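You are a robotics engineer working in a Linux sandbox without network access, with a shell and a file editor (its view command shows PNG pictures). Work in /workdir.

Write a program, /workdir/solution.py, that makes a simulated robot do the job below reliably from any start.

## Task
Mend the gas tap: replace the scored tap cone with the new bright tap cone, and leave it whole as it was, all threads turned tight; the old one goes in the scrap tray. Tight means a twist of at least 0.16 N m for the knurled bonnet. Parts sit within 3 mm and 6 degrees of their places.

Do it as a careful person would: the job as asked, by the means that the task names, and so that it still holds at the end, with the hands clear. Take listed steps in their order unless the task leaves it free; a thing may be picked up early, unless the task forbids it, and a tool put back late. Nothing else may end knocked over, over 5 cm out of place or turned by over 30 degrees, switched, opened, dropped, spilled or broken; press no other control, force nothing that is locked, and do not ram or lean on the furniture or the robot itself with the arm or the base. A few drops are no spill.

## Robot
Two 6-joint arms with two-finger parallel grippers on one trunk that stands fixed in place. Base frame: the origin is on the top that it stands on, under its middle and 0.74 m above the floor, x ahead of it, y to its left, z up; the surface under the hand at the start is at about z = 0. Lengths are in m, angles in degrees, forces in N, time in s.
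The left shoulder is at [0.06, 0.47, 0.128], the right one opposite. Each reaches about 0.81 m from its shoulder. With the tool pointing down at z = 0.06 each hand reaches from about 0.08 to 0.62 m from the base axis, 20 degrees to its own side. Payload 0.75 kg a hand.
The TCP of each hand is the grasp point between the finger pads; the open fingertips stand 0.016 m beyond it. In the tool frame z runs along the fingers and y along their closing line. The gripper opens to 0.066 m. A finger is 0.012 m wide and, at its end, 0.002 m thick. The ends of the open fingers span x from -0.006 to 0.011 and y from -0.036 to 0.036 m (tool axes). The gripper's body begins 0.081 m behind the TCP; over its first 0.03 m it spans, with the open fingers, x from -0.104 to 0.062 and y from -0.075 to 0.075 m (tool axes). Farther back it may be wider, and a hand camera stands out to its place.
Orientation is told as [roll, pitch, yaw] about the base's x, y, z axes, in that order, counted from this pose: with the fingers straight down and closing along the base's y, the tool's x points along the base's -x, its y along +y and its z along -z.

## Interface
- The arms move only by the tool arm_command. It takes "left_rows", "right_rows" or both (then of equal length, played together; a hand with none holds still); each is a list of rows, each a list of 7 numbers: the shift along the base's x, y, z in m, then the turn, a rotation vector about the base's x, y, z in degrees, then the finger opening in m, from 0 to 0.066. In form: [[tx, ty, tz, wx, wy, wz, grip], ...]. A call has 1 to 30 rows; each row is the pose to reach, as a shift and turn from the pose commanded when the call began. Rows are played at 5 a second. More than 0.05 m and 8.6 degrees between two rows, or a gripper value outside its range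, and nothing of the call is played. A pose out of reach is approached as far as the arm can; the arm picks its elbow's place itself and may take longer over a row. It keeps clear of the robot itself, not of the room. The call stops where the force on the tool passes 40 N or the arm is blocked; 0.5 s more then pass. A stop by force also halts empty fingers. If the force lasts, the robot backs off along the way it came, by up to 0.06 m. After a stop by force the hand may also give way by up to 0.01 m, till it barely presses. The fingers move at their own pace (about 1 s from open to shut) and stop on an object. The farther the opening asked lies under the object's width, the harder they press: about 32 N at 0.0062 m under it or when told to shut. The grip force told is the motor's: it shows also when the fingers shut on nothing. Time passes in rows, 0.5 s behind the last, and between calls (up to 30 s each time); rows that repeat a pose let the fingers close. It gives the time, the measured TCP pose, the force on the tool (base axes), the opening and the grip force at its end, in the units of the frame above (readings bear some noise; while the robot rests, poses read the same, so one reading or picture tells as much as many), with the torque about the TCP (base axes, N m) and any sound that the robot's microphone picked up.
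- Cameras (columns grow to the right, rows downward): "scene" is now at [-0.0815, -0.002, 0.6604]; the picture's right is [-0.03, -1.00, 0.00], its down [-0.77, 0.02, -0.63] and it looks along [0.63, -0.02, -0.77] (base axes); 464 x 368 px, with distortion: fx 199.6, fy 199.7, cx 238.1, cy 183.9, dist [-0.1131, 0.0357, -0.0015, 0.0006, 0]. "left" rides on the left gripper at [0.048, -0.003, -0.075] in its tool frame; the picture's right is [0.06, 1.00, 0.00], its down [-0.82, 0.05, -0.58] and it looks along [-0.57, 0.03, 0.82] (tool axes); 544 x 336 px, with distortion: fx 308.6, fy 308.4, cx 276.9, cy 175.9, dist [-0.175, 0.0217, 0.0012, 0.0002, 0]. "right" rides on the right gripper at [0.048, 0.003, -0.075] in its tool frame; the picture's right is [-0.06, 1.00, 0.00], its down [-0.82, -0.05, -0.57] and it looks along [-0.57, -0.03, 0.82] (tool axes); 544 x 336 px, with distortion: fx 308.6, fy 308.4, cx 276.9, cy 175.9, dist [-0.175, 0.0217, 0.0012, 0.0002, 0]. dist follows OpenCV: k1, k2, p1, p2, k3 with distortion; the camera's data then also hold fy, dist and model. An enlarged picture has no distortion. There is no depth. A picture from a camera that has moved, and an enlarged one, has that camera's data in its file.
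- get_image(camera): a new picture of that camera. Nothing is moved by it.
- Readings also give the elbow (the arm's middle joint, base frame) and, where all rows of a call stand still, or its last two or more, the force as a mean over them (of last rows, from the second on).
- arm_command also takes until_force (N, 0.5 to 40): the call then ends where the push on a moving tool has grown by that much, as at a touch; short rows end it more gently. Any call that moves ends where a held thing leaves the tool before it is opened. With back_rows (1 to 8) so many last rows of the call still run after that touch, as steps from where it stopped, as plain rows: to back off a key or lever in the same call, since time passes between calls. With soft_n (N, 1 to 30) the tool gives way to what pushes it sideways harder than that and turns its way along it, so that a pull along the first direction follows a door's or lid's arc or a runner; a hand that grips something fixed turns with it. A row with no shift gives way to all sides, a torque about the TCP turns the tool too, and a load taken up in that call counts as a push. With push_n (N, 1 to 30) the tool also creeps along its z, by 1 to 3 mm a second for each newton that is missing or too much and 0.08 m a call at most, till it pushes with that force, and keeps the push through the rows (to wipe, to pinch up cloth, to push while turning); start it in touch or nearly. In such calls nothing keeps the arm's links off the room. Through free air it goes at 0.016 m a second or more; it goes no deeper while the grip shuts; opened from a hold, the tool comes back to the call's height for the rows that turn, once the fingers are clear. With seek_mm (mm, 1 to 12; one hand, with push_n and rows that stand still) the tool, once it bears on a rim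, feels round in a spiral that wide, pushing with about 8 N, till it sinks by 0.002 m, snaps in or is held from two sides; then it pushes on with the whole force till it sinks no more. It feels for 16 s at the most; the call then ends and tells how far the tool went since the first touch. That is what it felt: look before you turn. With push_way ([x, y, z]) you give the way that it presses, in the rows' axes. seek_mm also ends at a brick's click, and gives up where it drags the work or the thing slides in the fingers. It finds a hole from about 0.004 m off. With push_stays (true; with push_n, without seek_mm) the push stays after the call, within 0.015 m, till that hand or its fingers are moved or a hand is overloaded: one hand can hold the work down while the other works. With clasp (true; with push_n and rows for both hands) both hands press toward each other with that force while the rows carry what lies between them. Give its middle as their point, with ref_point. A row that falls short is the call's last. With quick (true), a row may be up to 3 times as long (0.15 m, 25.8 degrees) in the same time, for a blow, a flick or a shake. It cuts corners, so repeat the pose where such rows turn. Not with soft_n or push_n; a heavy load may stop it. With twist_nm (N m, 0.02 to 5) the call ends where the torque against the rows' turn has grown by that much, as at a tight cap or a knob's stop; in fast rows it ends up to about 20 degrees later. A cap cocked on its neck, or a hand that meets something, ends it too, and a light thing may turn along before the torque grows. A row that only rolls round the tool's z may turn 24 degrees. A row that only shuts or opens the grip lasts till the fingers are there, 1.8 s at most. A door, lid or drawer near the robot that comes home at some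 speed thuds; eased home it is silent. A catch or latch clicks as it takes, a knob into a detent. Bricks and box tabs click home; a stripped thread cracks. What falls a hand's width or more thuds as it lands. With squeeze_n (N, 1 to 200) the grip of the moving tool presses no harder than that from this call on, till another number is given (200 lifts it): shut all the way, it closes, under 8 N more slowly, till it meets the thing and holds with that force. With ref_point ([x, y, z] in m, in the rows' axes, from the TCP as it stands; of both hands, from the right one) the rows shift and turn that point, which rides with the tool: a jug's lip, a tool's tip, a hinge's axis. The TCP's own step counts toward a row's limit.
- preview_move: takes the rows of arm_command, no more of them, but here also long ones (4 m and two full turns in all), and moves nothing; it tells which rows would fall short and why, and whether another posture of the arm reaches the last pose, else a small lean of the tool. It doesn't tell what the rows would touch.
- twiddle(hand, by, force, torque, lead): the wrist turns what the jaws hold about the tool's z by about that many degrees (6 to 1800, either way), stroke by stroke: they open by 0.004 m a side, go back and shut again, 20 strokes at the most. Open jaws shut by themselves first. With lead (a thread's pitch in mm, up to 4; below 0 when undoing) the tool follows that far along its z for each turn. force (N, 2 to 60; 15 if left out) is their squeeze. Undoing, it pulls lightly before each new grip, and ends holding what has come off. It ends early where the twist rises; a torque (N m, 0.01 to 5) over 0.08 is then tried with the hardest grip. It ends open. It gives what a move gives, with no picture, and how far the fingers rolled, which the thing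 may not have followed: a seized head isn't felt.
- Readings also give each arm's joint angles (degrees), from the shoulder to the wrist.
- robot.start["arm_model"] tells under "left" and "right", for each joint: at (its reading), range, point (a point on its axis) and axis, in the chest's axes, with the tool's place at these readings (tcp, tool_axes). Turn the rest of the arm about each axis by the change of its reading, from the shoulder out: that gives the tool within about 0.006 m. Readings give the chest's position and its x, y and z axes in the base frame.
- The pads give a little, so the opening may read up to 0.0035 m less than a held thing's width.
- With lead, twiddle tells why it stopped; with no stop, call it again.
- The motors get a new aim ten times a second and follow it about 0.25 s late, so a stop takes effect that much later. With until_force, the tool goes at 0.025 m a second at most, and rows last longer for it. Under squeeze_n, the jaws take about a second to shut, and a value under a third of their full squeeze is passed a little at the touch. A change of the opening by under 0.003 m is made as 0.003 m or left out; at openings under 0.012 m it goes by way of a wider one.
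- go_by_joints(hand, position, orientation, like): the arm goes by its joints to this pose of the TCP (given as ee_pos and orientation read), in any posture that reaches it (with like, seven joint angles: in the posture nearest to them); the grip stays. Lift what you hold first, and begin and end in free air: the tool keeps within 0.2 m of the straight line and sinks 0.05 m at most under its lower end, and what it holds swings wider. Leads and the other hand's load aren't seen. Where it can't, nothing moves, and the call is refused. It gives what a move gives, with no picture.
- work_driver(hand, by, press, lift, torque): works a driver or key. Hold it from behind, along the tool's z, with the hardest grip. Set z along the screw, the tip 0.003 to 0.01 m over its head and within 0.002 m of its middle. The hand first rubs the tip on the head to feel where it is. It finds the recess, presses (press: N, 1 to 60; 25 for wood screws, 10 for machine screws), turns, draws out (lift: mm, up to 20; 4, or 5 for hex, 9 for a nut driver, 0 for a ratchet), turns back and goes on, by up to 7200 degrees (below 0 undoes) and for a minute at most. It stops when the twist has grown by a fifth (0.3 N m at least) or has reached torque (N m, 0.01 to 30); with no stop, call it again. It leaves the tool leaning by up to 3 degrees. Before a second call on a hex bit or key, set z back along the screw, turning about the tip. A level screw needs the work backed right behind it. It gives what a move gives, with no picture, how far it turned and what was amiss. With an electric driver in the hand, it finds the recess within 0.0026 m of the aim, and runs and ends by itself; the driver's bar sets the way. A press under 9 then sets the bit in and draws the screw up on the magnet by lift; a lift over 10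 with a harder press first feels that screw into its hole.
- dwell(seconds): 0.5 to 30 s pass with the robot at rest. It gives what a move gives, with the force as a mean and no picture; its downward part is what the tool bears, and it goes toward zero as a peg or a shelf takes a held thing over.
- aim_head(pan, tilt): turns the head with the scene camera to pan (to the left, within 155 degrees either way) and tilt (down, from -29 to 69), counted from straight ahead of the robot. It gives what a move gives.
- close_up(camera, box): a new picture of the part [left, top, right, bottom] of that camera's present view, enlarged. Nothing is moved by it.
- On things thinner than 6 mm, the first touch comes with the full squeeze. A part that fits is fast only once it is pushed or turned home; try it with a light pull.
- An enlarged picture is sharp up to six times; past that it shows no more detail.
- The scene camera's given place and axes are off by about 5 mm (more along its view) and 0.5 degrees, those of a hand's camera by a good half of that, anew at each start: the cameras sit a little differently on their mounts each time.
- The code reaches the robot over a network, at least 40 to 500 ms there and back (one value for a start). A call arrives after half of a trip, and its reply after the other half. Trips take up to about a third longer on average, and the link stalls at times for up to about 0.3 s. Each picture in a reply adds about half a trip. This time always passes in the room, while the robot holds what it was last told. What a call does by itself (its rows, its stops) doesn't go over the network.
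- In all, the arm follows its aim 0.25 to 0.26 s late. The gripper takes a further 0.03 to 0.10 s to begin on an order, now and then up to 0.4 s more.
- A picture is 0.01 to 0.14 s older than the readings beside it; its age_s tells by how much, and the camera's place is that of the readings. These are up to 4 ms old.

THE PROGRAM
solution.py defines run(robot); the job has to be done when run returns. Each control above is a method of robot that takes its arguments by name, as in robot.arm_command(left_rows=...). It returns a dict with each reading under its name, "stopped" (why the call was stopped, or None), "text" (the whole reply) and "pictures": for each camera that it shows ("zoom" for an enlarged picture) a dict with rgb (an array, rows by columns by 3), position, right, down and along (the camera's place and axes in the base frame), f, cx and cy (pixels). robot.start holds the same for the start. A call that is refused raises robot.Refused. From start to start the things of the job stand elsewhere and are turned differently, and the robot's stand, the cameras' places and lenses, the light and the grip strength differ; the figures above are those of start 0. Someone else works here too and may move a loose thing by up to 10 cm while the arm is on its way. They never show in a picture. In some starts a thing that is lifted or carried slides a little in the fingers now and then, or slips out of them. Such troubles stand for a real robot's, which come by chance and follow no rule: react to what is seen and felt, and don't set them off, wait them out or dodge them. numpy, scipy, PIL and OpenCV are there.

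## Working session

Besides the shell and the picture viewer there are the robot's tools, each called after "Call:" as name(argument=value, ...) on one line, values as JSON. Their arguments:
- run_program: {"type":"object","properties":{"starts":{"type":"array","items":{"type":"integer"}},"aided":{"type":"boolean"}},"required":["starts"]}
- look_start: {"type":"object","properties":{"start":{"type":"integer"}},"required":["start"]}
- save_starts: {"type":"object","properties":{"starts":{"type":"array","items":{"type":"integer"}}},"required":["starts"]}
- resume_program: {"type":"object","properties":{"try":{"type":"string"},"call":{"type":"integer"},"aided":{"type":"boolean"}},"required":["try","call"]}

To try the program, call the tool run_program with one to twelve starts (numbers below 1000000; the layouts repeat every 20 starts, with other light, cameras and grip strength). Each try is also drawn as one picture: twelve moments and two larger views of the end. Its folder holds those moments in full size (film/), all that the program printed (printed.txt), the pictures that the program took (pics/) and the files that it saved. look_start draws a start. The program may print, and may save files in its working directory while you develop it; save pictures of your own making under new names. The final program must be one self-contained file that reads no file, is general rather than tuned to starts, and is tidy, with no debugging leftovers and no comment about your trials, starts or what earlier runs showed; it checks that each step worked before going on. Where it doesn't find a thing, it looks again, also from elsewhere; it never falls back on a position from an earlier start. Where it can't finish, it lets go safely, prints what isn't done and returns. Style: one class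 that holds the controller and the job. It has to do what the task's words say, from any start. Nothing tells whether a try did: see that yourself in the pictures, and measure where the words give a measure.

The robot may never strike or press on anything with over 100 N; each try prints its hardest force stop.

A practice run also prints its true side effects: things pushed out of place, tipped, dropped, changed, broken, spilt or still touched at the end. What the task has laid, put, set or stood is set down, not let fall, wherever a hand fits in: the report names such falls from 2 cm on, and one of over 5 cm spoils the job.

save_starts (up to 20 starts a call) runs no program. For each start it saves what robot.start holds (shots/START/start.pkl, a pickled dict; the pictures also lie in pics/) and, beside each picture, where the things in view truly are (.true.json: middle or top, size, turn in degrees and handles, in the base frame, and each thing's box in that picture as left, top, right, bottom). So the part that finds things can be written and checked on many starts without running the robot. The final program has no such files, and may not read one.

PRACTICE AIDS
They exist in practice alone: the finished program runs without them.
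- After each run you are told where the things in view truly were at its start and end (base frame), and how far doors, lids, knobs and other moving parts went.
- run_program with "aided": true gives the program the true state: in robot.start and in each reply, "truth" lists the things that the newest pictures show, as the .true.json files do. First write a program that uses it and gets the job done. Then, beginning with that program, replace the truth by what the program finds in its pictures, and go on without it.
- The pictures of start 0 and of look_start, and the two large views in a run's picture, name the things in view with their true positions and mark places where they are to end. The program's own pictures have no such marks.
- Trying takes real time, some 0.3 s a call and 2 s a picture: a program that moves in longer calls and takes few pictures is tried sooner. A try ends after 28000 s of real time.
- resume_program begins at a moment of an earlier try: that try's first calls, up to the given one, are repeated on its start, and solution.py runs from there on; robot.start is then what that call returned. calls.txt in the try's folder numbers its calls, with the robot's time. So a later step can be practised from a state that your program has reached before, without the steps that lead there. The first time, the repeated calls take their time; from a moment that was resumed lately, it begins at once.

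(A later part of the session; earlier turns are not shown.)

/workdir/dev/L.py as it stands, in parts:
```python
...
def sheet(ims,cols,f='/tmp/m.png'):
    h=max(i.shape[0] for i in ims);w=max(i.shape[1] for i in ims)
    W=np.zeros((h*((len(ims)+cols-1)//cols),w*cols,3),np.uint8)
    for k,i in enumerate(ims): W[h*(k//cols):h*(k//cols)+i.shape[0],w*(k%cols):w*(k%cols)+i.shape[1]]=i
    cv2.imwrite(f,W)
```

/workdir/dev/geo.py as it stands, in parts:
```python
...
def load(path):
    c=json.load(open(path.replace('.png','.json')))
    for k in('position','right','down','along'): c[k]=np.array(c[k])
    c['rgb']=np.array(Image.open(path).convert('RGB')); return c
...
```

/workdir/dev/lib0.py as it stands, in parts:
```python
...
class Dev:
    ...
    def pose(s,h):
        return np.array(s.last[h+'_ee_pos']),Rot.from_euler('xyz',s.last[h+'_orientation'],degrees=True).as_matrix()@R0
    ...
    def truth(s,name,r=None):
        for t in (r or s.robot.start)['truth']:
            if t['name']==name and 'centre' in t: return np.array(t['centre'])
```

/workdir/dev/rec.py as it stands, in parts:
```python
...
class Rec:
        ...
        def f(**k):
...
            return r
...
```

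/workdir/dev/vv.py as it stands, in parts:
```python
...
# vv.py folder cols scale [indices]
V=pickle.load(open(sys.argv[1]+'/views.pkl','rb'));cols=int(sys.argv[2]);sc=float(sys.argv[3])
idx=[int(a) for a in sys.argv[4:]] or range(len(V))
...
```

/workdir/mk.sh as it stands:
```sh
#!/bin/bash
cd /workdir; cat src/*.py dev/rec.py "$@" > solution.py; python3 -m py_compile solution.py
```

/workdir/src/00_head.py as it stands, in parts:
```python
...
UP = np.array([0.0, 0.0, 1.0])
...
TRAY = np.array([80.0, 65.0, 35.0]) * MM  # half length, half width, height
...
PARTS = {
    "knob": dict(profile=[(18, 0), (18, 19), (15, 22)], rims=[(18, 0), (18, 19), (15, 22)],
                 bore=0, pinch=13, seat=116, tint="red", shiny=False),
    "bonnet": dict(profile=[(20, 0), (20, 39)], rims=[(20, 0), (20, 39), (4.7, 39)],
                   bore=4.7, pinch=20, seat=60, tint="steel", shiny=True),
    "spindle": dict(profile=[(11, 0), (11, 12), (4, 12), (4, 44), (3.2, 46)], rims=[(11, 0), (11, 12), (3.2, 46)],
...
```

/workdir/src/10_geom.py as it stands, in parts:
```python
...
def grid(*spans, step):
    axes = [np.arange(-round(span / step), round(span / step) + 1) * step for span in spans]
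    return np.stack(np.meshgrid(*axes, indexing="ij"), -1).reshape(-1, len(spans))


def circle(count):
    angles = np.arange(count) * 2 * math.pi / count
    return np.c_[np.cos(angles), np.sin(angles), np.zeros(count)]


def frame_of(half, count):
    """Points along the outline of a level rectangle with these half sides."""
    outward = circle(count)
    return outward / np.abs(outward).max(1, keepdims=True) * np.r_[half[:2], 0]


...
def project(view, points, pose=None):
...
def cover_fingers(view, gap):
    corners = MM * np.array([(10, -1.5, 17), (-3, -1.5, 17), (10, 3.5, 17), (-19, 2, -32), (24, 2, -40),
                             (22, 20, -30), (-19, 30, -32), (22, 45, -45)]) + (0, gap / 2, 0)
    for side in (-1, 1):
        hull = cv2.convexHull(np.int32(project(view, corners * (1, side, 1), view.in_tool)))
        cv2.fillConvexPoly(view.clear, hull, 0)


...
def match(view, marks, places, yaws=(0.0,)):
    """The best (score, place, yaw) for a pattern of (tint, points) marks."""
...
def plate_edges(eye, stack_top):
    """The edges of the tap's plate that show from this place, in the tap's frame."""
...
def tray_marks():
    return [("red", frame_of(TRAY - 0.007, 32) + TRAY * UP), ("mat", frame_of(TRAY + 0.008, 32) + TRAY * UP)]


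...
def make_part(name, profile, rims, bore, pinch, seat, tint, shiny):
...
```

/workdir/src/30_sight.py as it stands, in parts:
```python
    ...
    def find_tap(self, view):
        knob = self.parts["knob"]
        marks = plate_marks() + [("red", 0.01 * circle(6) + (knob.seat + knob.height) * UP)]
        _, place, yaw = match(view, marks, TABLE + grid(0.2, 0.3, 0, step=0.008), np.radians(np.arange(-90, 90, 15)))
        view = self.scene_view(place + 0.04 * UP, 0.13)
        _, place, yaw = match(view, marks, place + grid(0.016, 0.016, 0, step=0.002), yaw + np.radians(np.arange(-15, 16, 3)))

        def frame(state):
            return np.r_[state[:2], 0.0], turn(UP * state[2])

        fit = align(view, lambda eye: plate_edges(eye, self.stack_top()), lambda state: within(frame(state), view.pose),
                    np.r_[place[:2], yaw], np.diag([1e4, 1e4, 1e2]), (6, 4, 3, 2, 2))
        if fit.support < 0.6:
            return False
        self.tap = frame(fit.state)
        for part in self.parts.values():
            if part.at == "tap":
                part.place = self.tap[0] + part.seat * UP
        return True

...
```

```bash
        boxes = [(np.zeros(3), level, (0.05, 0.05, 0.8)), (*self.tap, (*PLATE[:2], 0.042))]
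        if apart(place, self.tap[0]) > 0.01:
            boxes.append((*self.tap, (0.02, 0.02, top)))
        if self.leaflet:
            boxes.append((*composed(self.leaflet, ((0.02, 0, 0), turn([0, LEAFLET_SLOPE, 0]))), (0.02, 0.23, 0.31)))
        if self.tray:
            for outward in circle(4):
                half = np.where(np.abs(outward) > 0.5, 0.007, TRAY)
                boxes.append((*composed(self.tray, (outward * (TRAY - 0.007), level)), half))
        for other in self.parts.values():
            if other is not part and other.at == "table" and other.place is not None:
                middle = other.place + other.axes[:, 2] * other.height / 2
                boxes.append((middle, other.axes, (other.radius, other.radius, other.height / 2)))
        return boxes

    def grip_pose(self, part, place, yaw, lean):
        """The pose of the tool that pinches the part, standing at this place."""
        axes = tool_axes(yaw, lean)
        pinch = PINCH * (0, 0, 1) if part.name == "bonnet" else PINCH
        return place + part.pinch * UP - axes @ pinch, axes

    def best_yaw(self, arm, part, place, lean):
        """The (cost, yaw) that is best for taking or leaving the part at this place."""
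        boxes, hand, best = self.obstacles(part, place), hand_points(self.opening(part)), (math.inf, 0.0)
        for twist in np.radians(np.arange(-120, 121, 15)):
            yaw = self.bearing(arm, place) + twist
            grip, axes = self.grip_pose(part, place, yaw, lean)
            over = np.r_[grip[:2], self.travel_height(grip[2] - place[2])]
            bend = min(self.elbow_bend(arm, point, axes) for point in (grip, over, self.lookout(place, yaw, lean)))
            room = min(box_distance(grip + hand @ axes.T, *box).min() for box in boxes)
            if bend > STRAIGHTEST_ELBOW and room > 0:
                cost = abs(twist) * (0.5 + 2 * lean) + 4 * max(0, 0.55 - bend) + 200 * max(0, 0.02 - room)
                best = min(best, (cost, yaw))
        return best

    def plan(self, part, goals):
        """The cheapest way to bring a part to one of these places: arm, lean, both yaws and the place."""
        plans = []
        for arm in self.arms:
            for lean in LEANS:
                if lean and part.name == "bonnet" and min(apart([part.place, goals[0]], self.tap[0])) < 0.01:
                    continue
                cost, yaw = self.best_yaw(arm, part, part.place, lean)
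                for goal in goals if cost < math.inf else []:
                    more, goal_yaw = self.best_yaw(arm, part, goal, lean)
                    total = cost + more + 5 * lean + (0 if arm is self.main else 1) + 20 * apart(goal, goals[0])
                    plans.append(SimpleNamespace(cost=total, arm=arm, lean=lean, yaw=yaw, goal=goal, goal_yaw=goal_yaw))
        return min((plan for plan in plans if plan.cost < math.inf), key=lambda plan: plan.cost, default=None)

    def free_spots(self, part):
        """Free places on the mat, the handiest first."""
        spots = self.free
        cost = apart(spots, self.tap[0]) + 10 * np.maximum(0, 0.15 - apart(spots, self.tap[0]))
        cost += 5 * np.maximum(0, np.abs(apart(spots, self.main.shoulder) - 0.38) - 0.11)
        cost += 5 * np.maximum(0, 0.19 - apart(spots, 0))
        if self.leaflet:
            cost += 5 * np.maximum(0, 0.15 + (spots - self.leaflet[0]) @ self.leaflet[1][:, 0])
        for other in self.parts.values():
            if other is not part and other.at == "table" and other.place is not None:
                cost += 10 * np.maximum(0, 0.1 - apart(spots, other.place))
        chosen = []
        for spot in spots[np.argsort(cost)]:
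            if len(chosen) < 3 and all(apart(spot, other) > 0.04 for other in chosen):
                chosen.append(spot)
        return chosen

    def tray_spots(self):
        if not self.find_tray(self.scene_view(TABLE, 0.4)):
            raise RuntimeError("the scrap tray was not found")
        shifts = [(0, 0, 0), (0.025, 0, 0), (-0.025, 0, 0)]
        return [self.tray[0] + self.tray[1] @ shift + TRAY_FLOOR * UP for shift in shifts]

    # ---------------------------------------------------------------- handling

    def opening(self, part):
        return min(part.width + 0.028, OPEN)

    def lookout(self, place, yaw, lean):
        return self.viewpoint(place + 0.03 * UP, yaw, lean, 0.1, 0.05)

    def approach(self, arm, part, yaw, lean):
        """Bring the open fingers around a part; on the table, look at it again and again on the way."""
        loose = part.at == "table"
        arm.grip = OPEN
        if loose:
            expected = part.place
            self.travel(arm, self.lookout(part.place, yaw, lean), yaw, lean)
            if not self.sight(arm, part):
                self.search(part)
                return False
            if apart(part.place, expected) > 0.025:
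                return False
        arm.grip = self.opening(part)
        self.travel(arm, self.grip_pose(part, part.place, yaw, lean)[0] + 0.035 * UP, yaw, lean)
        if not self.measure(arm, part) and loose:
            return False
        if self.slide(arm, self.grip_pose(part, part.place, yaw, lean)[0]):
            self.withdraw(arm)
            return False
        self.relax(arm)
        if not self.measure(arm, part) and loose:
            self.withdraw(arm)
            return False
        return True

    def shut_on(self, arm, part):
        self.set_grip(arm, 0, squeeze_n=12 if part.name == "spring" else 200)
        return self.holds(arm, part)

    def lift(self, arm, part):
        """Lift the gripped part clear of what it stands on or in."""
        place, axes = self.true_pose(arm)
        origin, part_axes = within((place, axes), (part.place, part.axes))
        part.in_tool, was = (origin * (1, 0, 1), part_axes), part.at
        arm.held, part.at = part, "hand"
        rise = self.stack_top() + 0.008 - part.place[2] if was == "tap" else 0.012
        stopped = self.slide(arm, place + rise * UP)
        return not stopped and self.check_hold(arm)

    def withdraw(self, arm):
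        place = self.tcp(arm)
        self.slide(arm, place + 0.035 * UP, step=0.01)

    def let_go(self, arm, at):
        part = arm.held
        part.place, part.axes, part.at = self.held_pose(arm)[0], np.eye(3), at
        arm.held = None
        self.relax(arm)
        self.set_grip(arm, self.opening(part))

    def pose_for(self, arm, place, yaw):
        """The station at which the held part stands upright at this place."""
        origin, axes = arm.held.in_tool
        lean = math.atan2(-axes[0, 2], -axes[2, 2])
        return place - tool_axes(yaw, lean) @ origin, yaw, lean

    def carry(self, arm, goal, yaw):
        """Bring the held part over a place."""
        floor = self.stack_top() if apart(goal, self.tap[0]) < 0.01 else goal[2] + 0.05
        stopped = self.travel(arm, *self.pose_for(arm, np.r_[goal[:2], floor + 0.012], yaw))
        return not stopped and self.check_hold(arm)

    def lower(self, arm, goal, yaw):
        """Lower the held part till it rests, and tell how far above its place it is."""
        self.slide(arm, self.pose_for(arm, goal + 0.003 * UP, yaw)[0])
        self.press(arm, 2)
        return self.held_pose(arm)[0][2] - goal[2]

    def spot_is_free(self, arm, spot, tint):
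        view = self.look(arm)
        return share_of(view, tint, spot + grid(0.02, 0.02, 0, step=0.004)) > -1

    # ---------------------------------------------------------------- the bonnet's thread

    def regrip(self, arm, part, angle):
        """Let go of the bonnet, roll the wrist to this angle and take it again."""
        self.relax(arm)
        self.set_grip(arm, part.width + 0.013)
        self.roll_to(arm, angle)
        self.move(arm, (np.r_[self.tap[0][:2], self.tcp(arm)[2]], arm.yaw, 0.0))
        self.relax(arm)
        if not self.shut_on(arm, part):
            raise RuntimeError("the bonnet could not be gripped")

    def unscrew(self, arm, part):
        for _ in range(4):
            self.regrip(arm, part, -STROKE)
            self.roll_to(arm, STROKE)
        part.place = self.tap[0] + (part.seat + THREAD_LENGTH) * UP

    def screw_on(self, arm, part):
        for _ in range(7):
            if self.roll_to(arm, -STROKE, step=12 * DEGREE, push_n=4, twist_nm=0.2):
                break
            self.regrip(arm, part, STROKE)
        if arm.aim[5] < -STROKE + 20 * DEGREE:
            self.regrip(arm, part, 0.0)
        slack = self.reading[arm.side + "_moment"][2]
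        for _ in range(12):
            self.roll(arm, -2 * DEGREE)
            if self.reading[arm.side + "_moment"][2] > TIGHT:
                return True
        return False

    # ---------------------------------------------------------------- the job

    def transfer(self, part, to):
        """One try at bringing a part to the table, the tray or the tap."""
        if part.place is None and not self.search(part):
            raise RuntimeError(f"the {part.name} was not found")
        goals = {"table": lambda: self.free_spots(part), "tray": self.tray_spots,
                 "tap": lambda: [self.tap[0] + part.seat * UP]}[to]()
        plan = self.plan(part, goals)
        if plan is None:
            raise RuntimeError(f"the {part.name} is out of reach")
        arm, threaded = plan.arm, part.name == "bonnet"
        if not arm.calibrated:
            self.calibrate(arm, plan.lean)
        if not self.approach(arm, part, plan.yaw, plan.lean):
            return False
        if threaded and part.at == "tap":
            self.unscrew(arm, part)
        elif not self.shut_on(arm, part):
            self.set_grip(arm, self.opening(part))
            self.withdraw(arm)
            return False
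        if not self.lift(arm, part):
            return self.lost(arm, part)
        if threaded:
            self.roll_to(arm, 0.0)
        if not self.carry(arm, plan.goal, plan.goal_yaw):
            return self.lost(arm, part)
        if to != "tap":
            self.spot_is_free(arm, plan.goal, "mat")
        if threaded and to == "tap":
            self.roll_to(arm, STROKE)
            self.lower(arm, plan.goal + THREAD_LENGTH * UP, arm.yaw)
            self.screw_on(arm, part)
        else:
            self.lower(arm, plan.goal, plan.goal_yaw)
        if not self.holds(arm, part):
            return self.lost(arm, part)
        if part.name == "knob" and to == "tap":
            self.heard = ""
            self.press(arm, 14, rows=8)
        self.let_go(arm, to)
        self.withdraw(arm)
        if threaded:
            self.roll_to(arm, 0.0)
        self.measure(arm, part)
        return True

    def lost(self, arm, part):
        part.at, part.place, arm.held = "table", self.held_pose(arm)[0] * FLAT, None
        self.set_grip(arm, OPEN)
        self.look(arm)
        if not self.search(part):
            raise RuntimeError(f"the {part.name} was dropped")
        return False

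    def bring(self, name, to):
        for _ in range(6):
            if self.transfer(self.parts[name], to):
                return
        raise RuntimeError(f"the {name} could not be brought to the {to}")

    def mend(self):
        for arm in self.arms:
            self.take_aim(arm)
        self.survey()
        self.search(self.parts["new cone"])
        self.calibrate(self.main, 0.0)
        for name in ("knob", "bonnet", "spindle", "spring"):
            self.bring(name, "table")
        self.bring("old cone", "tray")
        for name in ("new cone", "spring", "spindle", "bonnet", "knob"):
            self.bring(name, "tap")
        for arm in self.arms:
            self.park(arm)
E
sed -i 's/^TIGHT = 0.25/STROKE = 160 * DEGREE  # the wrist rolls this far either way\nTIGHT = 0.25/' src/00_head.py
cat > dev/rec.py <<'E'


# ---- development only
import pickle, sys, traceback, functools
np.set_printoptions(suppress=True, linewidth=200, precision=2)
NAMES = {'knob': 'tap knob', 'bonnet': 'knurled bonnet', 'spindle': 'tap spindle', 'spring': 'tap spring', 'old cone': 'scored tap cone', 'new cone': 'bright tap cone'}
D = SimpleNamespace(log=[], views=[], depth=0, truth={}, stack=[], job=None, last=None, tap=None, seen={})
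def log(*a): D.log.append('  ' * D.depth + ' '.join(str(x) for x in a))
class Rec:
    def __init__(s, robot):
        s.r = robot; s.start = robot.start; s.Refused = robot.Refused; s.log = [('start', {}, s.strip(robot.start))]; s.take(robot.start)
    def strip(s, r):
        r = dict(r); r['pictures'] = {k: {a: b for a, b in p.items() if a != 'rgb'} for k, p in r['pictures'].items()}; return r
    def take(s, r):
        D.last = r
        if r['pictures'] and 'truth' in r:
            D.truth = {t['name']: t for t in r['truth'] if 'centre' in t}; D.seen.update(D.truth)
            if D.tap is None and 'tap knob' in D.truth: D.tap = np.array(D.truth['tap knob']['centre']) * FLAT
    def __getattr__(s, name):
        def f(**k):
            r = getattr(s.r, name)(**k); s.log.append((name, k, s.strip(r))); s.take(r)
            if r.get('stopped') or r.get('heard'): log('!! call', len(s.log) - 1, 't', r.get('clock'), r.get('stopped') or '', r.get('heard') or '')
            return r
        return f
def mm(p): return '(' + ','.join('%.1f' % (x * 1e3) for x in p) + ')'
def brief(x):
    if isinstance(x, SimpleNamespace):
        if hasattr(x, 'cost'): return 'plan %s c%.1f lean%.0f yaw%.0f>%.0f %s' % (x.arm.side, x.cost, x.lean / DEGREE, x.yaw / DEGREE, x.goal_yaw / DEGREE, mm(x.goal))
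        if hasattr(x, 'support'): return 'fit %.2f/%d' % (x.support, x.count)
        return getattr(x, 'name', None) or getattr(x, 'side', 'view')[0]
    if isinstance(x, np.ndarray): return mm(x) if x.shape == (3,) else '[]'
    if isinstance(x, (list, tuple)): return '[' + ' '.join(brief(y) for y in x) + ']'
    if isinstance(x, (float, np.floating)): return '%.3g' % x
    return str(x)
def state(job, args):
    out = ''
    for a in args:
        if isinstance(a, SimpleNamespace) and hasattr(a, 'side'):
            r = job.reading; p, R = job.true_pose(a)
            out += ' | tcp %s tilt %.1f F %s Mz %.2f gap %.1f' % (mm(p), math.degrees(np.linalg.norm(R[:, 2] - tool_axes(a.yaw, a.lean)[:, 2])), [round(x) for x in r[a.side + '_wrist_force']], r[a.side + '_moment'][2], job.gap(a) * 1e3)
    return out
def verdict(job, part):
    t = D.truth.get(NAMES[part.name])
    if t is None or D.tap is None or job.tap is None or part.place is None: return ''
    arm = [a for a in job.arms if a.held is part]
    p, R = job.held_pose(arm[0]) if arm else (part.place, part.axes)
    h = .013 if part.name == 'spring' else part.height
    return ' | truth-est %s tilt %s yaw %s' % (mm(np.array(t['centre']) - D.tap - (p + R[:, 2] * h / 2 - job.tap[0])), t['tilt'], t['yaw'])
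def wrap(name):
    f = getattr(TapRepair, name)
    def g(job, *a, **k):
        at = len(D.log); D.log.append(''); head = '  ' * D.depth + '%s[%d] %s' % (name, len(job.robot.log), ' '.join(brief(x) for x in a)); D.log[at] = head + ' ...'
        D.depth += 1; D.stack.append((name, [x for x in a if hasattr(x, 'profile')] or [x.held for x in a if getattr(x, 'held', None)]))
        try: r = f(job, *a, **k)
        finally: D.depth -= 1; ps = D.stack.pop()[1]
        D.log[at] = head + ' -> ' + brief(r) + (state(job, a) if name in STATE else '') + (verdict(job, ps[0]) if ps and name in JUDGE else '')
        if name.startswith('calibrate'): D.log[at] += ' ' + str(np.degrees(a[0].errors[:6])) + str(a[0].errors[[6, 7, 8, 12, 13]] * 1e3)
        if name == 'survey': D.log[at] += ' tap %s %.1f true %s tray %s leaf %s free %d main %s' % (mm(job.tap[0]), turn_vector(job.tap[1])[2] / DEGREE, brief(D.tap), brief(job.tray), brief(job.leaflet), len(job.free), job.main.side)
        if name == 'transfer': D.log[at] += ' t=%.0f' % job.reading['clock']
        return r
    setattr(TapRepair, name, g)
def wrap_view(name):
    f = getattr(TapRepair, name)
    def g(job, *a, **k):
        v = f(job, *a, **k); d = {k: x for k, x in vars(v).items() if k not in ('image', 'tints', 'clear')}
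        d.update(call=len(job.robot.log) - 1, cam=list(D.last['pictures'])[0], truth=D.truth, tap=job.tap, true_tap=D.tap, stack=[n for n, _ in D.stack], top=job.stack_top())
        ps = [p[0] for _, p in D.stack if p]
        if ps: d['part'] = pickle.loads(pickle.dumps(ps[-1]))
        if name == 'look': d.update(gap=job.gap(a[0]), tool=job.true_pose(a[0], v.joints), side=a[0].side)
        D.views.append(d); return v
    setattr(TapRepair, name, g)
def wrap_function(name):
    f = globals()[name]
    def g(*a, **k):
        D.stack.append((name, []))
        try: r = f(*a, **k)
        finally: D.stack.pop()
        if not any(n in ('spot_part', 'fit_part') for n, _ in D.stack): log('.' + name, brief(r))
        return r
    globals()[name] = g
STATE = {'slide', 'press', 'shut_on', 'let_go', 'lower', 'carry', 'roll', 'regrip', 'screw_on', 'unscrew'}
JUDGE = {'sight', 'measure', 'search', 'check_hold'}
for n in STATE | JUDGE | {'transfer', 'approach', 'lift', 'plan', 'survey', 'calibrate', 'calibrate_joints', 'calibrate_fingers', 'lost', 'find_tap', 'find_tray', 'spot_is_free'} | set(globals().get('MORE', ())):
    if hasattr(TapRepair, n): wrap(n)
for n in ('look', 'scene_view'): wrap_view(n)
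for n in ('spot_part', 'fit_part', 'align', 'match'): wrap_function(n)
def run(robot):
    rec = Rec(robot)
    try: D.job = TapRepair(rec); globals().get('experiment', TapRepair.mend)(D.job); print('done', D.job.reading['clock'])
    except Exception: log(traceback.format_exc()); print(traceback.format_exc()[-400:])
    finally:
        if type(robot).__name__ != 'Replay':
            pickle.dump(rec.log, open('calls.pkl', 'wb')); pickle.dump(D.views, open('views.pkl', 'wb')); open('log.txt', 'w').write('\n'.join(D.log) + '\n')
E
cat > dev/x1.py <<'E'
def experiment(job):
    for arm in job.arms: job.take_aim(arm)
    job.survey(); job.search(job.parts['new cone']); job.calibrate(job.main, 0.0)
E
./mk.sh dev/x1.py
```

```text
24 arm_command 'pop' None
386 arm_command None 'stopped in row 7 (left hand): the torque grew by the amount asked; the commanded pose is now the measured one'
429 arm_command 'snap' None
['stopped', 'text', 'clock', 'left_ee_pos', 'left_orientation', 'left_wrist_force', 'left_moment', 'left_finger_gap', 'left_grasp_force', 'left_joint angles', 'left_elbow', 'right_ee_pos', 'right_orientation', 'right_wrist_force', 'right_moment', 'right_finger_gap', 'right_grasp_force', 'right_joint angles', 'right_elbow', "left joints allow a turn about the tool's z of", 'chest position', 'chest axes', 'head pan, tilt', 'truth', 'pictures']
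```

Call:
run_program(starts=[0,1,5], aided=true)

```text
start 0: the program ran to its end; ended at 39 s after 26 calls; force stops 0; side effects: none; picture: runs/025_start0/film.png
truly, at the start (base frame, m): bright tap cone middle [0.42, 0.033, 0.024], turned -86.0 degrees; knurled bonnet middle [0.33, 0.05, 0.079], turned -90.0 degrees; tap knob middle [0.33, 0.05, 0.127], turned -90.0 degrees; scrap tray top [0.313, -0.21, 0.006], turned -57.0 degrees; scrap tray middle [0.313, -0.21, 0.018], turned -57.0 degrees; leaflet middle [0.564, 0.106, 0.133], turned -92.0 degrees
truly, at the end (base frame, m): bright tap cone middle [0.42, 0.033, 0.024], turned -86.0 degrees; knurled bonnet middle [0.33, 0.05, 0.079], turned -90.0 degrees; tap knob middle [0.33, 0.05, 0.127], turned -90.0 degrees; scrap tray top [0.313, -0.21, 0.006], turned -57.0 degrees; leaflet middle [0.564, 0.106, 0.133], turned -92.0 degrees; scrap tray middle [0.313, -0.21, 0.018], turned -57.0 degrees
done 38.4

start 1: the program ran to its end; ended at 29 s after 26 calls; force stops 0; side effects: none; picture: runs/025_start1/film.png
truly, at the start (base frame, m): bright tap cone middle [0.51, -0.07, 0.024], turned -59.0 degrees; knurled bonnet middle [0.38, -0.1, 0.079], turned -90.0 degrees; tap knob middle [0.38, -0.1, 0.127], turned -90.0 degrees; scrap tray top [0.401, -0.329, 0.006], turned -80.0 degrees; scrap tray middle [0.401, -0.329, 0.018], turned -80.0 degrees; leaflet middle [0.663, -0.11, 0.133], turned -87.0 degrees
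truly, at the end (base frame, m): bright tap cone middle [0.51, -0.07, 0.024], turned -59.0 degrees; knurled bonnet middle [0.38, -0.1, 0.079], turned -90.0 degrees; tap knob middle [0.38, -0.1, 0.127], turned -90.0 degrees; scrap tray top [0.401, -0.329, 0.006], turned -80.0 degrees; scrap tray middle [0.401, -0.329, 0.018], turned -80.0 degrees; leaflet middle [0.663, -0.11, 0.133], turned -87.0 degrees
done 29.3

start 5: the program ran to its end; ended at 40 s after 26 calls; force stops 0; side effects: none; picture: runs/025_start5/film.png
truly, at the start (base frame, m): bright tap cone middle [0.153, 0.115, 0.024], turned -49.0 degrees; knurled bonnet middle [0.28, 0.05, 0.079], turned -90.0 degrees; tap knob middle [0.28, 0.05, 0.127], turned -90.0 degrees; scrap tray top [0.368, -0.211, 0.006], turned -90.0 degrees; leaflet middle [0.46, 0.15, 0.133], turned -94.0 degrees; scrap tray middle [0.368, -0.211, 0.018], turned -90.0 degrees
truly, at the end (base frame, m): bright tap cone middle [0.153, 0.115, 0.024], turned -49.0 degrees; tap spindle middle [0.28, 0.05, 0.106], turned -90.0 degrees; knurled bonnet middle [0.28, 0.05, 0.079], turned -90.0 degrees; tap knob middle [0.28, 0.05, 0.127], turned -90.0 degrees; scrap tray top [0.368, -0.211, 0.006], turned -90.0 degrees; leaflet middle [0.46, 0.15, 0.133], turned -94.0 degrees; scrap tray middle [0.368, -0.211, 0.018], turned -90.0 degrees
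done 39.0
```

```bash
cd /workdir; for s in 0 1 5; do cut -c1-220 runs/025_start$s/log.txt; echo; done; ls runs/025_start0/pics | head -20
```

```text
survey[3]  -> None tap (334.6,51.9,0.0) 0.5 true (330.0,50.0,0.0) tray [(318.0,-213.0,0.0) []] leaf [(482.6,107.9,0.0) []] free 1795 main left
  find_tap[8] v -> True
    .match [0.41 (338.0,56.0,0.0) 0]
    .match [0.508 (338.0,50.0,0.0) 0]
    .align fit 0.73/106
  .match [0.907 (482.6,107.9,0.0) 0]
  find_tray[9] v -> True
    .match [0.538 (318.0,-216.0,0.0) 2.09]
    .match [0.71 (318.0,-213.0,0.0) 2.15]
search[9] new cone -> True | truth-est (-1.5,-0.9,0.0) tilt 0 yaw -86.0
  .spot_part [[0.133 (266.3,-259.5,0.0)] [0.0994 (237.5,-216.2,-0.0)]]
  .spot_part [[0.0501 (344.1,117.6,0.0)]]
  .spot_part [[0.18 (299.2,261.4,0.0)] [0.173 (296.5,211.9,-0.0)] [0.102 (313.4,215.8,0.0)] [0.091 (315.6,263.8,0.0)]]
  .spot_part [[0.0342 (597.7,-112.9,0.0)]]
  .spot_part [[0.346 (426.1,35.8,0.0)] [0.262 (460.7,-91.4,0.0)] [0.214 (587.5,-105.3,-0.0)] [0.166 (479.7,-93.6,-0.0)] [0.159 (554.3,-101.8,-0.0)]]
  .spot_part [[0.174 (469.5,307.9,0.0)] [0.117 (536.8,331.5,-0.1)] [0.109 (444.1,250.5,-0.0)] [0.106 (593.3,350.7,0.0)] [0.103 (442.3,186.6,0.0)]]
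calibrate[15] l 0 -> None [-0.06  0.18 -0.18 -1.42  0.34  3.55][-0.7   0.45  5.06  0.88  0.35]
  calibrate_fingers[17] l v -> True [0. 0. 0. 0. 0. 0.][-0.8   0.71  4.99  0.    0.  ]
    .align fit 1.00/72
    .align fit 1.00/72
  calibrate_joints[19] l v -> True [-0.38  0.01 -0.02 -1.52  0.24  3.29][-0.8   0.67  4.98 -1.13 -1.43]
    .match [0.533 (322.1,41.9,0.0) 0.00815]
    .align fit 1.00/110
  calibrate_joints[21] l v -> True [ 0.02  0.2  -0.22 -1.43  0.36  3.63][-0.71  0.55  5.06  1.25  0.88]
    .align fit 0.96/129
  calibrate_joints[23] l v -> True [ 0.03  0.16 -0.16 -1.43  0.31  3.65][-0.7   0.51  5.06  1.34  0.81]
    .align fit 1.00/95
  calibrate_joints[25] l v -> True [ 0.04  0.18 -0.19 -1.45  0.35  3.66][-0.71  0.5   5.05  1.31  0.66]
    .align fit 1.00/110
  calibrate_joints[27] l v -> True [-0.06  0.18 -0.18 -1.42  0.34  3.55][-0.7   0.45  5.06  0.88  0.35]
    .align fit 1.00/101

survey[3]  -> None tap (383.3,-98.7,0.0) 0.2 true (380.0,-100.0,0.0) tray [(390.0,-300.0,0.0) []] leaf [(579.3,-98.7,0.0) []] free 2432 main right
  find_tap[8] v -> True
    .match [0.494 (386.0,-96.0,0.0) 0]
    .match [0.558 (386.0,-98.0,0.0) 0]
    .align fit 0.62/88
  .match [0.994 (579.3,-98.7,0.0) 0.0524]
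  find_tray[9] v -> True
    .match [0.471 (390.0,-300.0,0.0) 0.262]
    .match [0.593 (390.0,-300.0,0.0) 0.105]
search[9] new cone -> True | truth-est (-1.2,-1.8,0.0) tilt 0 yaw -59.0
  .spot_part [[0.177 (320.4,-340.4,-0.0)] [0.156 (313.4,-300.0,-0.0)]]
  .spot_part [[0.25 (347.1,81.4,0.0)] [0.195 (346.4,119.1,0.0)]]
  .spot_part [[0.281 (346.9,119.1,0.0)]]
  .spot_part [[0.2 (571.8,-307.6,0.0)] [0.0952 (533.9,-126.3,-0.0)] [0.0901 (543.3,-296.8,-0.0)] [0.0812 (542.0,-254.5,0.0)] [0.0799 (537.5,-166.9,0.0)] [0.0727 (538.6,-214.7,0.0)]]
  .spot_part [[0.624 (514.5,-66.9,0.1)] [0.197 (549.8,91.6,0.0)] [0.179 (586.7,96.4,-0.0)] [0.177 (346.5,119.1,0.0)]]
  .spot_part [[0.165 (345.7,119.3,-0.0)] [0.109 (383.6,121.2,-0.1)]]
calibrate[15] r 0 -> None [-0.69  0.01 -0.24  2.55 -0.32  0.4 ][-1.34 -0.54 -1.08  0.32 -0.27]
  calibrate_fingers[17] r v -> True [0. 0. 0. 0. 0. 0.][-1.48 -0.47 -1.2   0.    0.  ]
    .align fit 0.94/68
    .align fit 0.96/69
  calibrate_joints[19] r v -> True [-0.38 -0.16 -0.17  2.35 -0.28  0.74][-1.49 -0.49 -1.2   1.01 -0.03]
    .match [0.55 (388.3,-108.7,0.0) 0.109]
    .align fit 1.00/114
  calibrate_joints[21] r v -> True [-1.03 -0.1  -0.08  2.6  -0.46  0.  ][-1.33 -0.52 -1.07 -1.56  0.86]
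    .align fit 0.99/146
  calibrate_joints[23] r v -> True [-0.85 -0.15 -0.03  2.66 -0.45  0.19][-1.36 -0.48 -1.1   0.18  0.18]
    .align fit 1.00/92
  calibrate_joints[25] r v -> True [-0.86 -0.04 -0.19  2.61 -0.34  0.2 ][-1.36 -0.47 -1.1  -0.19  0.38]
    .align fit 1.00/100
  calibrate_joints[27] r v -> True [-0.69  0.01 -0.24  2.55 -0.32  0.4 ][-1.34 -0.54 -1.08  0.32 -0.27]
    .align fit 1.00/94

survey[3]  -> None tap (279.1,49.4,0.0) 0.5 true (280.0,50.0,0.0) tray [(366.0,-204.0,0.0) []] leaf [(367.1,169.4,0.0) []] free 1383 main left
  find_tap[8] v -> True
    .match [0.428 (282.0,48.0,0.0) 0]
    .match [0.514 (279.0,46.0,0.0) 0]
    .align fit 0.62/93
  .match [0.819 (367.1,169.4,0.0) -0.0524]
  find_tray[9] v -> True
    .match [0.752 (366.0,-204.0,0.0) 1.57]
    .match [0.752 (366.0,-204.0,0.0) 1.57]
search[9] new cone -> True | truth-est (-0.3,2.0,0.0) tilt 0 yaw -49.0
  .spot_part [[0.157 (281.9,-221.3,-0.0)] [0.123 (282.9,-170.1,0.0)]]
  .spot_part [[0.758 (152.5,112.3,0.0)] [0.198 (342.4,-42.0,0.1)] [0.131 (232.0,111.4,0.0)]]
  .spot_part [[0.794 (152.5,112.5,0.0)] [0.207 (245.8,255.1,-0.0)] [0.183 (228.2,206.2,0.0)] [0.173 (242.6,206.1,-0.0)] [0.168 (229.0,251.8,-0.0)]]
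  .spot_part []
  .spot_part [[0.228 (345.4,-47.1,0.1)] [0.175 (420.9,-54.1,0.0)] [0.151 (466.9,-57.8,-0.0)] [0.15 (588.1,-68.8,-0.0)] [0.124 (543.0,-63.9,-0.0)]]
  .spot_part [[0.174 (366.3,343.7,0.0)] [0.14 (344.6,335.2,-0.0)] [0.126 (339.0,225.1,-0.0)] [0.117 (427.5,369.6,0.0)] [0.115 (488.9,394.0,-0.0)] [0.108 (333.4,127.2,0.0)]]
calibrate[15] l 0 -> None [-0.21 -0.01 -0.24 -2.04 -0.89  1.23][  2.66   2.21   1.35 -10.9   -2.58]
  calibrate_fingers[17] l v -> True [0. 0. 0. 0. 0. 0.][2.71 1.93 1.39 0.   0.  ]
    .align fit 1.00/72
    .align fit 1.00/72
  calibrate_joints[19] l v -> True [ 0.2  -0.16 -0.18 -1.21 -0.34  1.49][ 2.71  1.9   1.39 -1.82 -1.81]
    .match [0.567 (271.6,54.4,0.0) 0.00819]
    .align fit 1.00/114
  calibrate_joints[21] l v -> True [-0.14 -0.23 -0.02 -1.9  -0.86  1.25][ 2.61  2.11  1.3  -9.   -3.23]
    .align fit 0.99/132
  calibrate_joints[23] l v -> True [-0.18 -0.1  -0.09 -2.06 -0.99  1.24][  2.66   2.19   1.34 -10.73  -2.58]
    .align fit 0.99/94
  calibrate_joints[25] l v -> True [-0.23 -0.01 -0.24 -2.06 -0.88  1.21][  2.65   2.19   1.33 -11.13  -2.77]
    .align fit 1.00/111
  calibrate_joints[27] l v -> True [-0.21 -0.01 -0.24 -2.04 -0.89  1.23][  2.66   2.21   1.35 -10.9   -2.58]
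    .align fit 1.00/83

000_left.json
000_left.png
000_right.json
000_right.png
000_scene.json
000_scene.png
004_scene.json
004_scene.png
008_zoom.json
008_zoom.png
009_zoom.json
009_zoom.png
010_zoom.json
010_zoom.png
011_zoom.json
011_zoom.png
012_zoom.json
012_zoom.png
013_zoom.json
013_zoom.png
```

```bash
cd /workdir/dev; cat >> L.py <<'E'
import json
from PIL import Image
NAMES = {'knob': 'tap knob', 'bonnet': 'knurled bonnet', 'spindle': 'tap spindle', 'spring': 'tap spring', 'old cone': 'scored tap cone', 'new cone': 'bright tap cone'}
def views(folder,want=lambda v:True):
    out=[]
    for d in pickle.load(open(folder+'/views.pkl','rb')):
        v=SimpleNamespace(**d); v.folder=folder; v.tag='%s#%d'%(folder.split('/')[-1].replace('_start','s'),v.call)
        if not want(v): continue
        v.rgb=np.array(Image.open('%s/pics/%03d_%s.png'%(folder,v.call,v.cam)).convert('RGB'))
        v.image=cv2.GaussianBlur(np.float32(v.rgb),(0,0),0.8); v.clear=np.ones(v.image.shape[:2],np.float32); v.tints={}
        if hasattr(v,'gap'): cover_fingers(v,v.gap)
        out.append(v)
    return out
def newpart(name): return make_part(name,**PARTS[name])
def truepose(v,name):
    t=v.truth.get(NAMES[name])
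    if t is None: return None
    h=.013 if name=='spring' else newpart(name).height
    return np.array(t['centre'])-h/2*UP-v.true_tap+v.tap[0],t['tilt'],t['yaw']
def pic(v,scale=1,text='',pts=(),flip=None):
    im=cv2.resize(v.rgb[...,::-1],None,fx=scale,fy=scale,interpolation=cv2.INTER_AREA if scale<1 else cv2.INTER_CUBIC)
    for P,c in pts:
        for p in (P+.5)*scale-.5: cv2.circle(im,(int(p[0]*16),int(p[1]*16)),18,c,-1,cv2.LINE_AA,4)
    if hasattr(v,'gap') if flip is None else flip: im=im[::-1,::-1].copy()
    for i,t in enumerate((v.tag+' '+text).split('\n')): cv2.putText(im,t,(3,13+14*i),0,0.45,(0,255,255),1)
    return im
E
python3 - <<'E'
from L import *
ims=[]
for s,k in ((0,6),(1,3),(5,4)):
    V=views(f'../runs/025_start{s}')
    ims+=[pic(V[0]),pic(V[1],pts=[(project(V[1],V[2].tap[0]+plate_edges(V[1].pose[0]-V[2].tap[0],.138)[:,0]),(255,0,255))]),pic(V[k])]
    print([(v.size,v.focal[0]) for v in V[:3]])
sheet(ims,3)
E
```

```text
Traceback (most recent call last):
  File "<stdin>", line 4, in <module>
  File "/workdir/dev/L.py", line 31, in views
    v.rgb=np.array(Image.open('%s/pics/%03d_%s.png'%(folder,v.call,v.cam)).convert('RGB'))
                   ~~~~~~~~~~^^^^^^^^^^^^^^^^^^^^^^^^^^^^^^^^^^^^^^^^^^^^^
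FileNotFoundError: [Errno 2] No such file or directory: '../runs/025_start0/pics/007_zoom.png'
```

View /tmp/m.png

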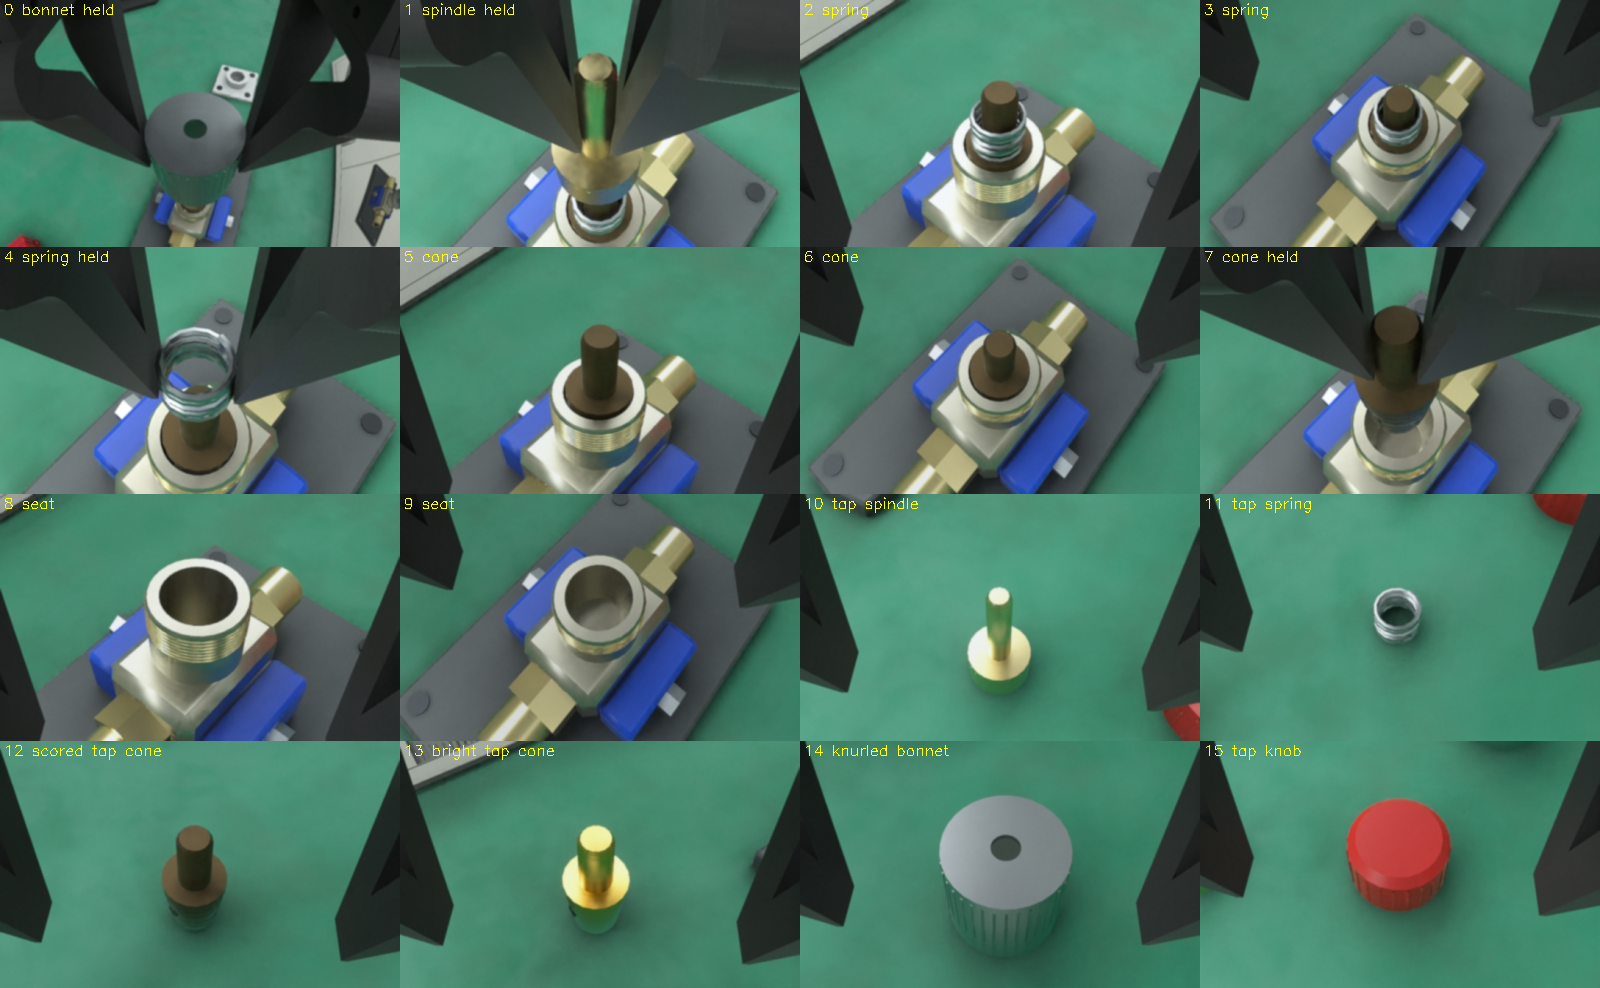

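```bash
cd /workdir/dev; head -12 ../runs/025_start0/calls.txt; python3 - <<'E'
import pickle
L=pickle.load(open('../runs/025_start0/calls.pkl','rb'))
print([(i,n,list(r['pictures'])) for i,(n,k,r) in enumerate(L)][:12])
E
ls ../runs/025_start0/pics/*.png
```

```text
1 0.9 s go_by_joints
2 2.0 s go_by_joints
3 3.4 s aim_head
4 3.8 s get_image
5 7.8 s arm_command
6 12.1 s arm_command
7 12.5 s close_up
8 13.4 s close_up
9 14.4 s close_up
10 15.1 s close_up
11 15.8 s close_up
12 16.4 s close_up
[(0, 'start', ['scene', 'right', 'left']), (1, 'go_by_joints', []), (2, 'go_by_joints', []), (3, 'aim_head', []), (4, 'get_image', ['scene']), (5, 'arm_command', []), (6, 'arm_command', []), (7, 'close_up', ['zoom']), (8, 'close_up', ['zoom']), (9, 'close_up', ['zoom']), (10, 'close_up', ['zoom']), (11, 'close_up', ['zoom'])]
../runs/025_start0/pics/000_left.png
../runs/025_start0/pics/000_right.png
../runs/025_start0/pics/000_scene.png
../runs/025_start0/pics/004_scene.png
../runs/025_start0/pics/008_zoom.png
../runs/025_start0/pics/009_zoom.png
../runs/025_start0/pics/010_zoom.png
../runs/025_start0/pics/011_zoom.png
../runs/025_start0/pics/012_zoom.png
../runs/025_start0/pics/013_zoom.png
../runs/025_start0/pics/014_zoom.png
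../runs/025_start0/pics/016_zoom.png
../runs/025_start0/pics/018_left.png
../runs/025_start0/pics/021_left.png
../runs/025_start0/pics/023_left.png
../runs/025_start0/pics/026_left.png
../runs/025_start0/pics/028_left.png
../runs/025_start0/pics/031_left.png
```

```bash
cd /workdir/dev; python3 - <<'E'
s=open('L.py').read()
s=s.replace("""    out=[]
    for d in pickle.load(open(folder+'/views.pkl','rb')):""","""    out=[]; files=picfiles(folder)
    for d in pickle.load(open(folder+'/views.pkl','rb')):""")
s=s.replace("'%s/pics/%03d_%s.png'%(folder,v.call,v.cam)","files[v.call]")
s+='''def picfiles(folder):
    calls=[i for i,(n,k,r) in enumerate(pickle.load(open(folder+'/calls.pkl','rb'))) if i and r['pictures']]
    fs=sorted((f for f in glob.glob(folder+'/pics/*.png') if not f.split('/')[-1].startswith('000_')),key=lambda f:int(f.split('/')[-1].split('_')[0]))
    return dict(zip(calls,fs[-len(calls):]))
'''
open('L.py','w').write(s)
E
python3 - <<'E'
from L import *
ims=[]
for s,k in ((0,6),(1,3),(5,4)):
    V=views(f'../runs/025_start{s}')
    ims+=[pic(V[0]),pic(V[1],pts=[(project(V[1],V[2].tap[0]+plate_edges(V[1].pose[0]-V[2].tap[0],.138)[:,0]),(255,0,255))]),pic(V[k])]
    print([(v.size,v.focal[0]) for v in V[:3]])
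sheet(ims,3)
E
```

```text
[(array([464, 374]), np.float64(318.8)), (array([464, 374]), np.float64(1206.0)), (array([464, 374]), np.float64(836.0))]
[(array([464, 374]), np.float64(319.5)), (array([464, 374]), np.float64(1241.6)), (array([464, 374]), np.float64(836.1))]
[(array([464, 374]), np.float64(318.8)), (array([464, 374]), np.float64(1138.9)), (array([464, 374]), np.float64(837.8))]
```

View /tmp/m.png

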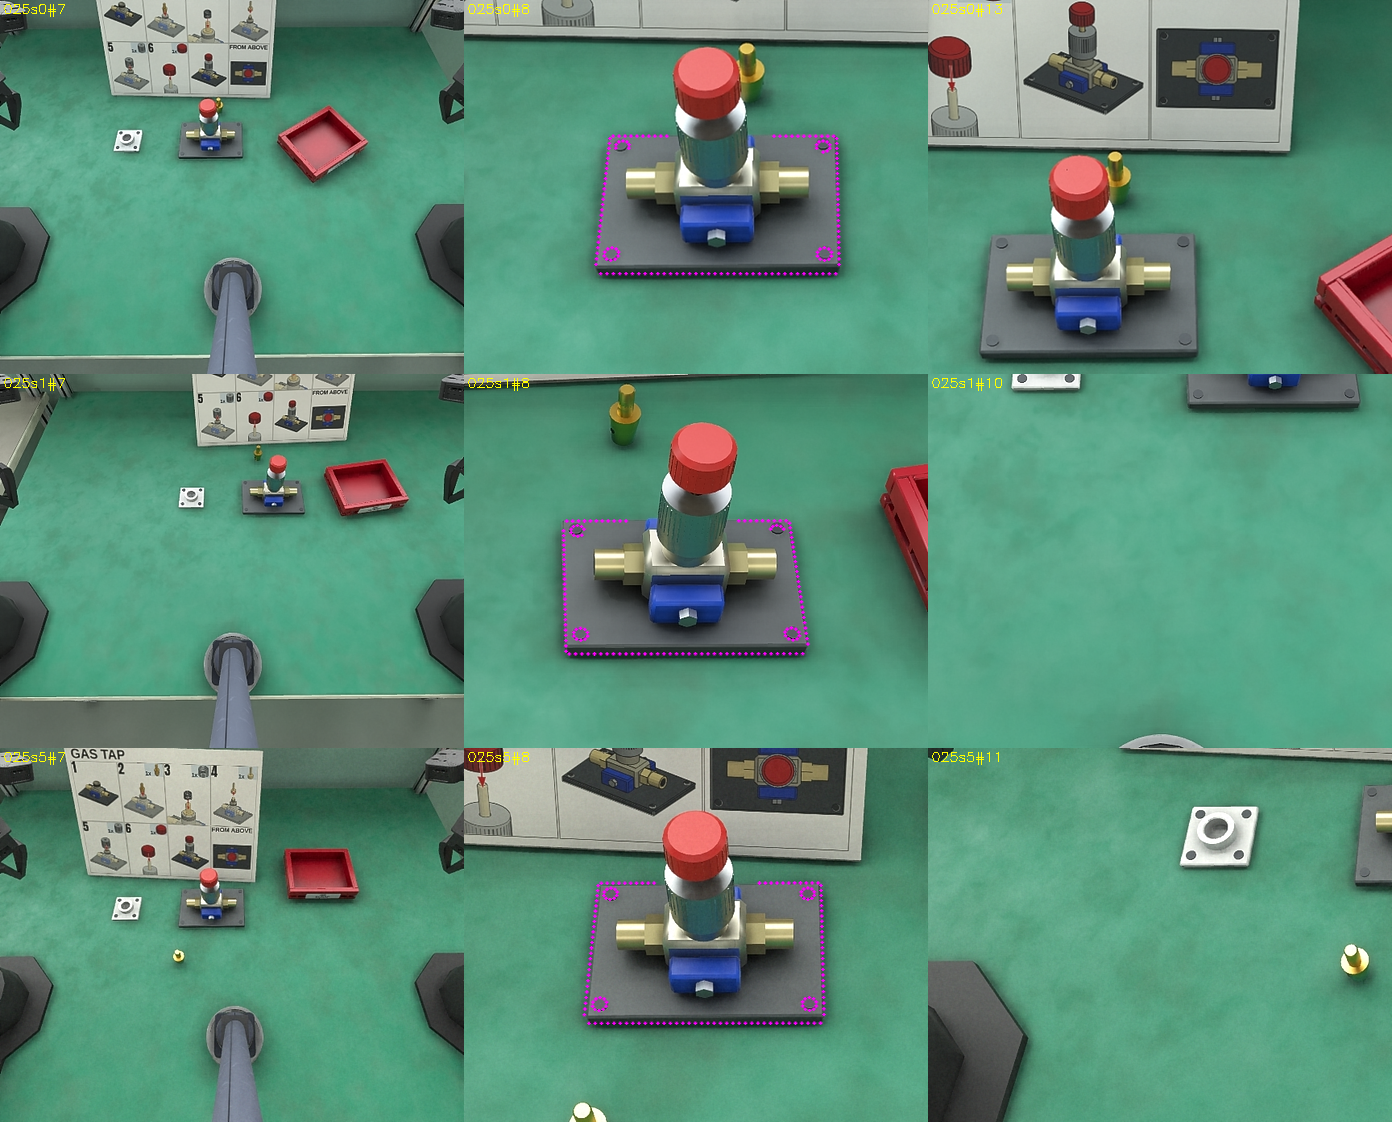

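```bash
cd /workdir; python3 - <<'E'
p='src/10_geom.py'; s=open(p).read()
s=s.replace('''    return [("red", frame_of(TRAY - 0.007, 32) + TRAY * UP), ("mat", frame_of(TRAY + 0.008, 32) + TRAY * UP)]''','''    rim = frame_of(TRAY - 0.005, 32)
    return [("red", np.concatenate([rim, rim + TRAY * UP])), ("mat", frame_of(TRAY + 0.022, 32) + TRAY * UP / 2)]''')
open(p,'w').write(s)
p='src/30_sight.py'; s=open(p).read()
s=s.replace("if fit.support < 0.6:\n            return False\n        self.tap","if score < 0.25 or fit.support < 0.35:\n            return False\n        self.tap")
s=s.replace("        _, place, yaw = match(view, marks, place + grid(0.016","        score, place, yaw = match(view, marks, place + grid(0.016")
open(p,'w').write(s)
E
./mk.sh
```

```text
(no output)
```

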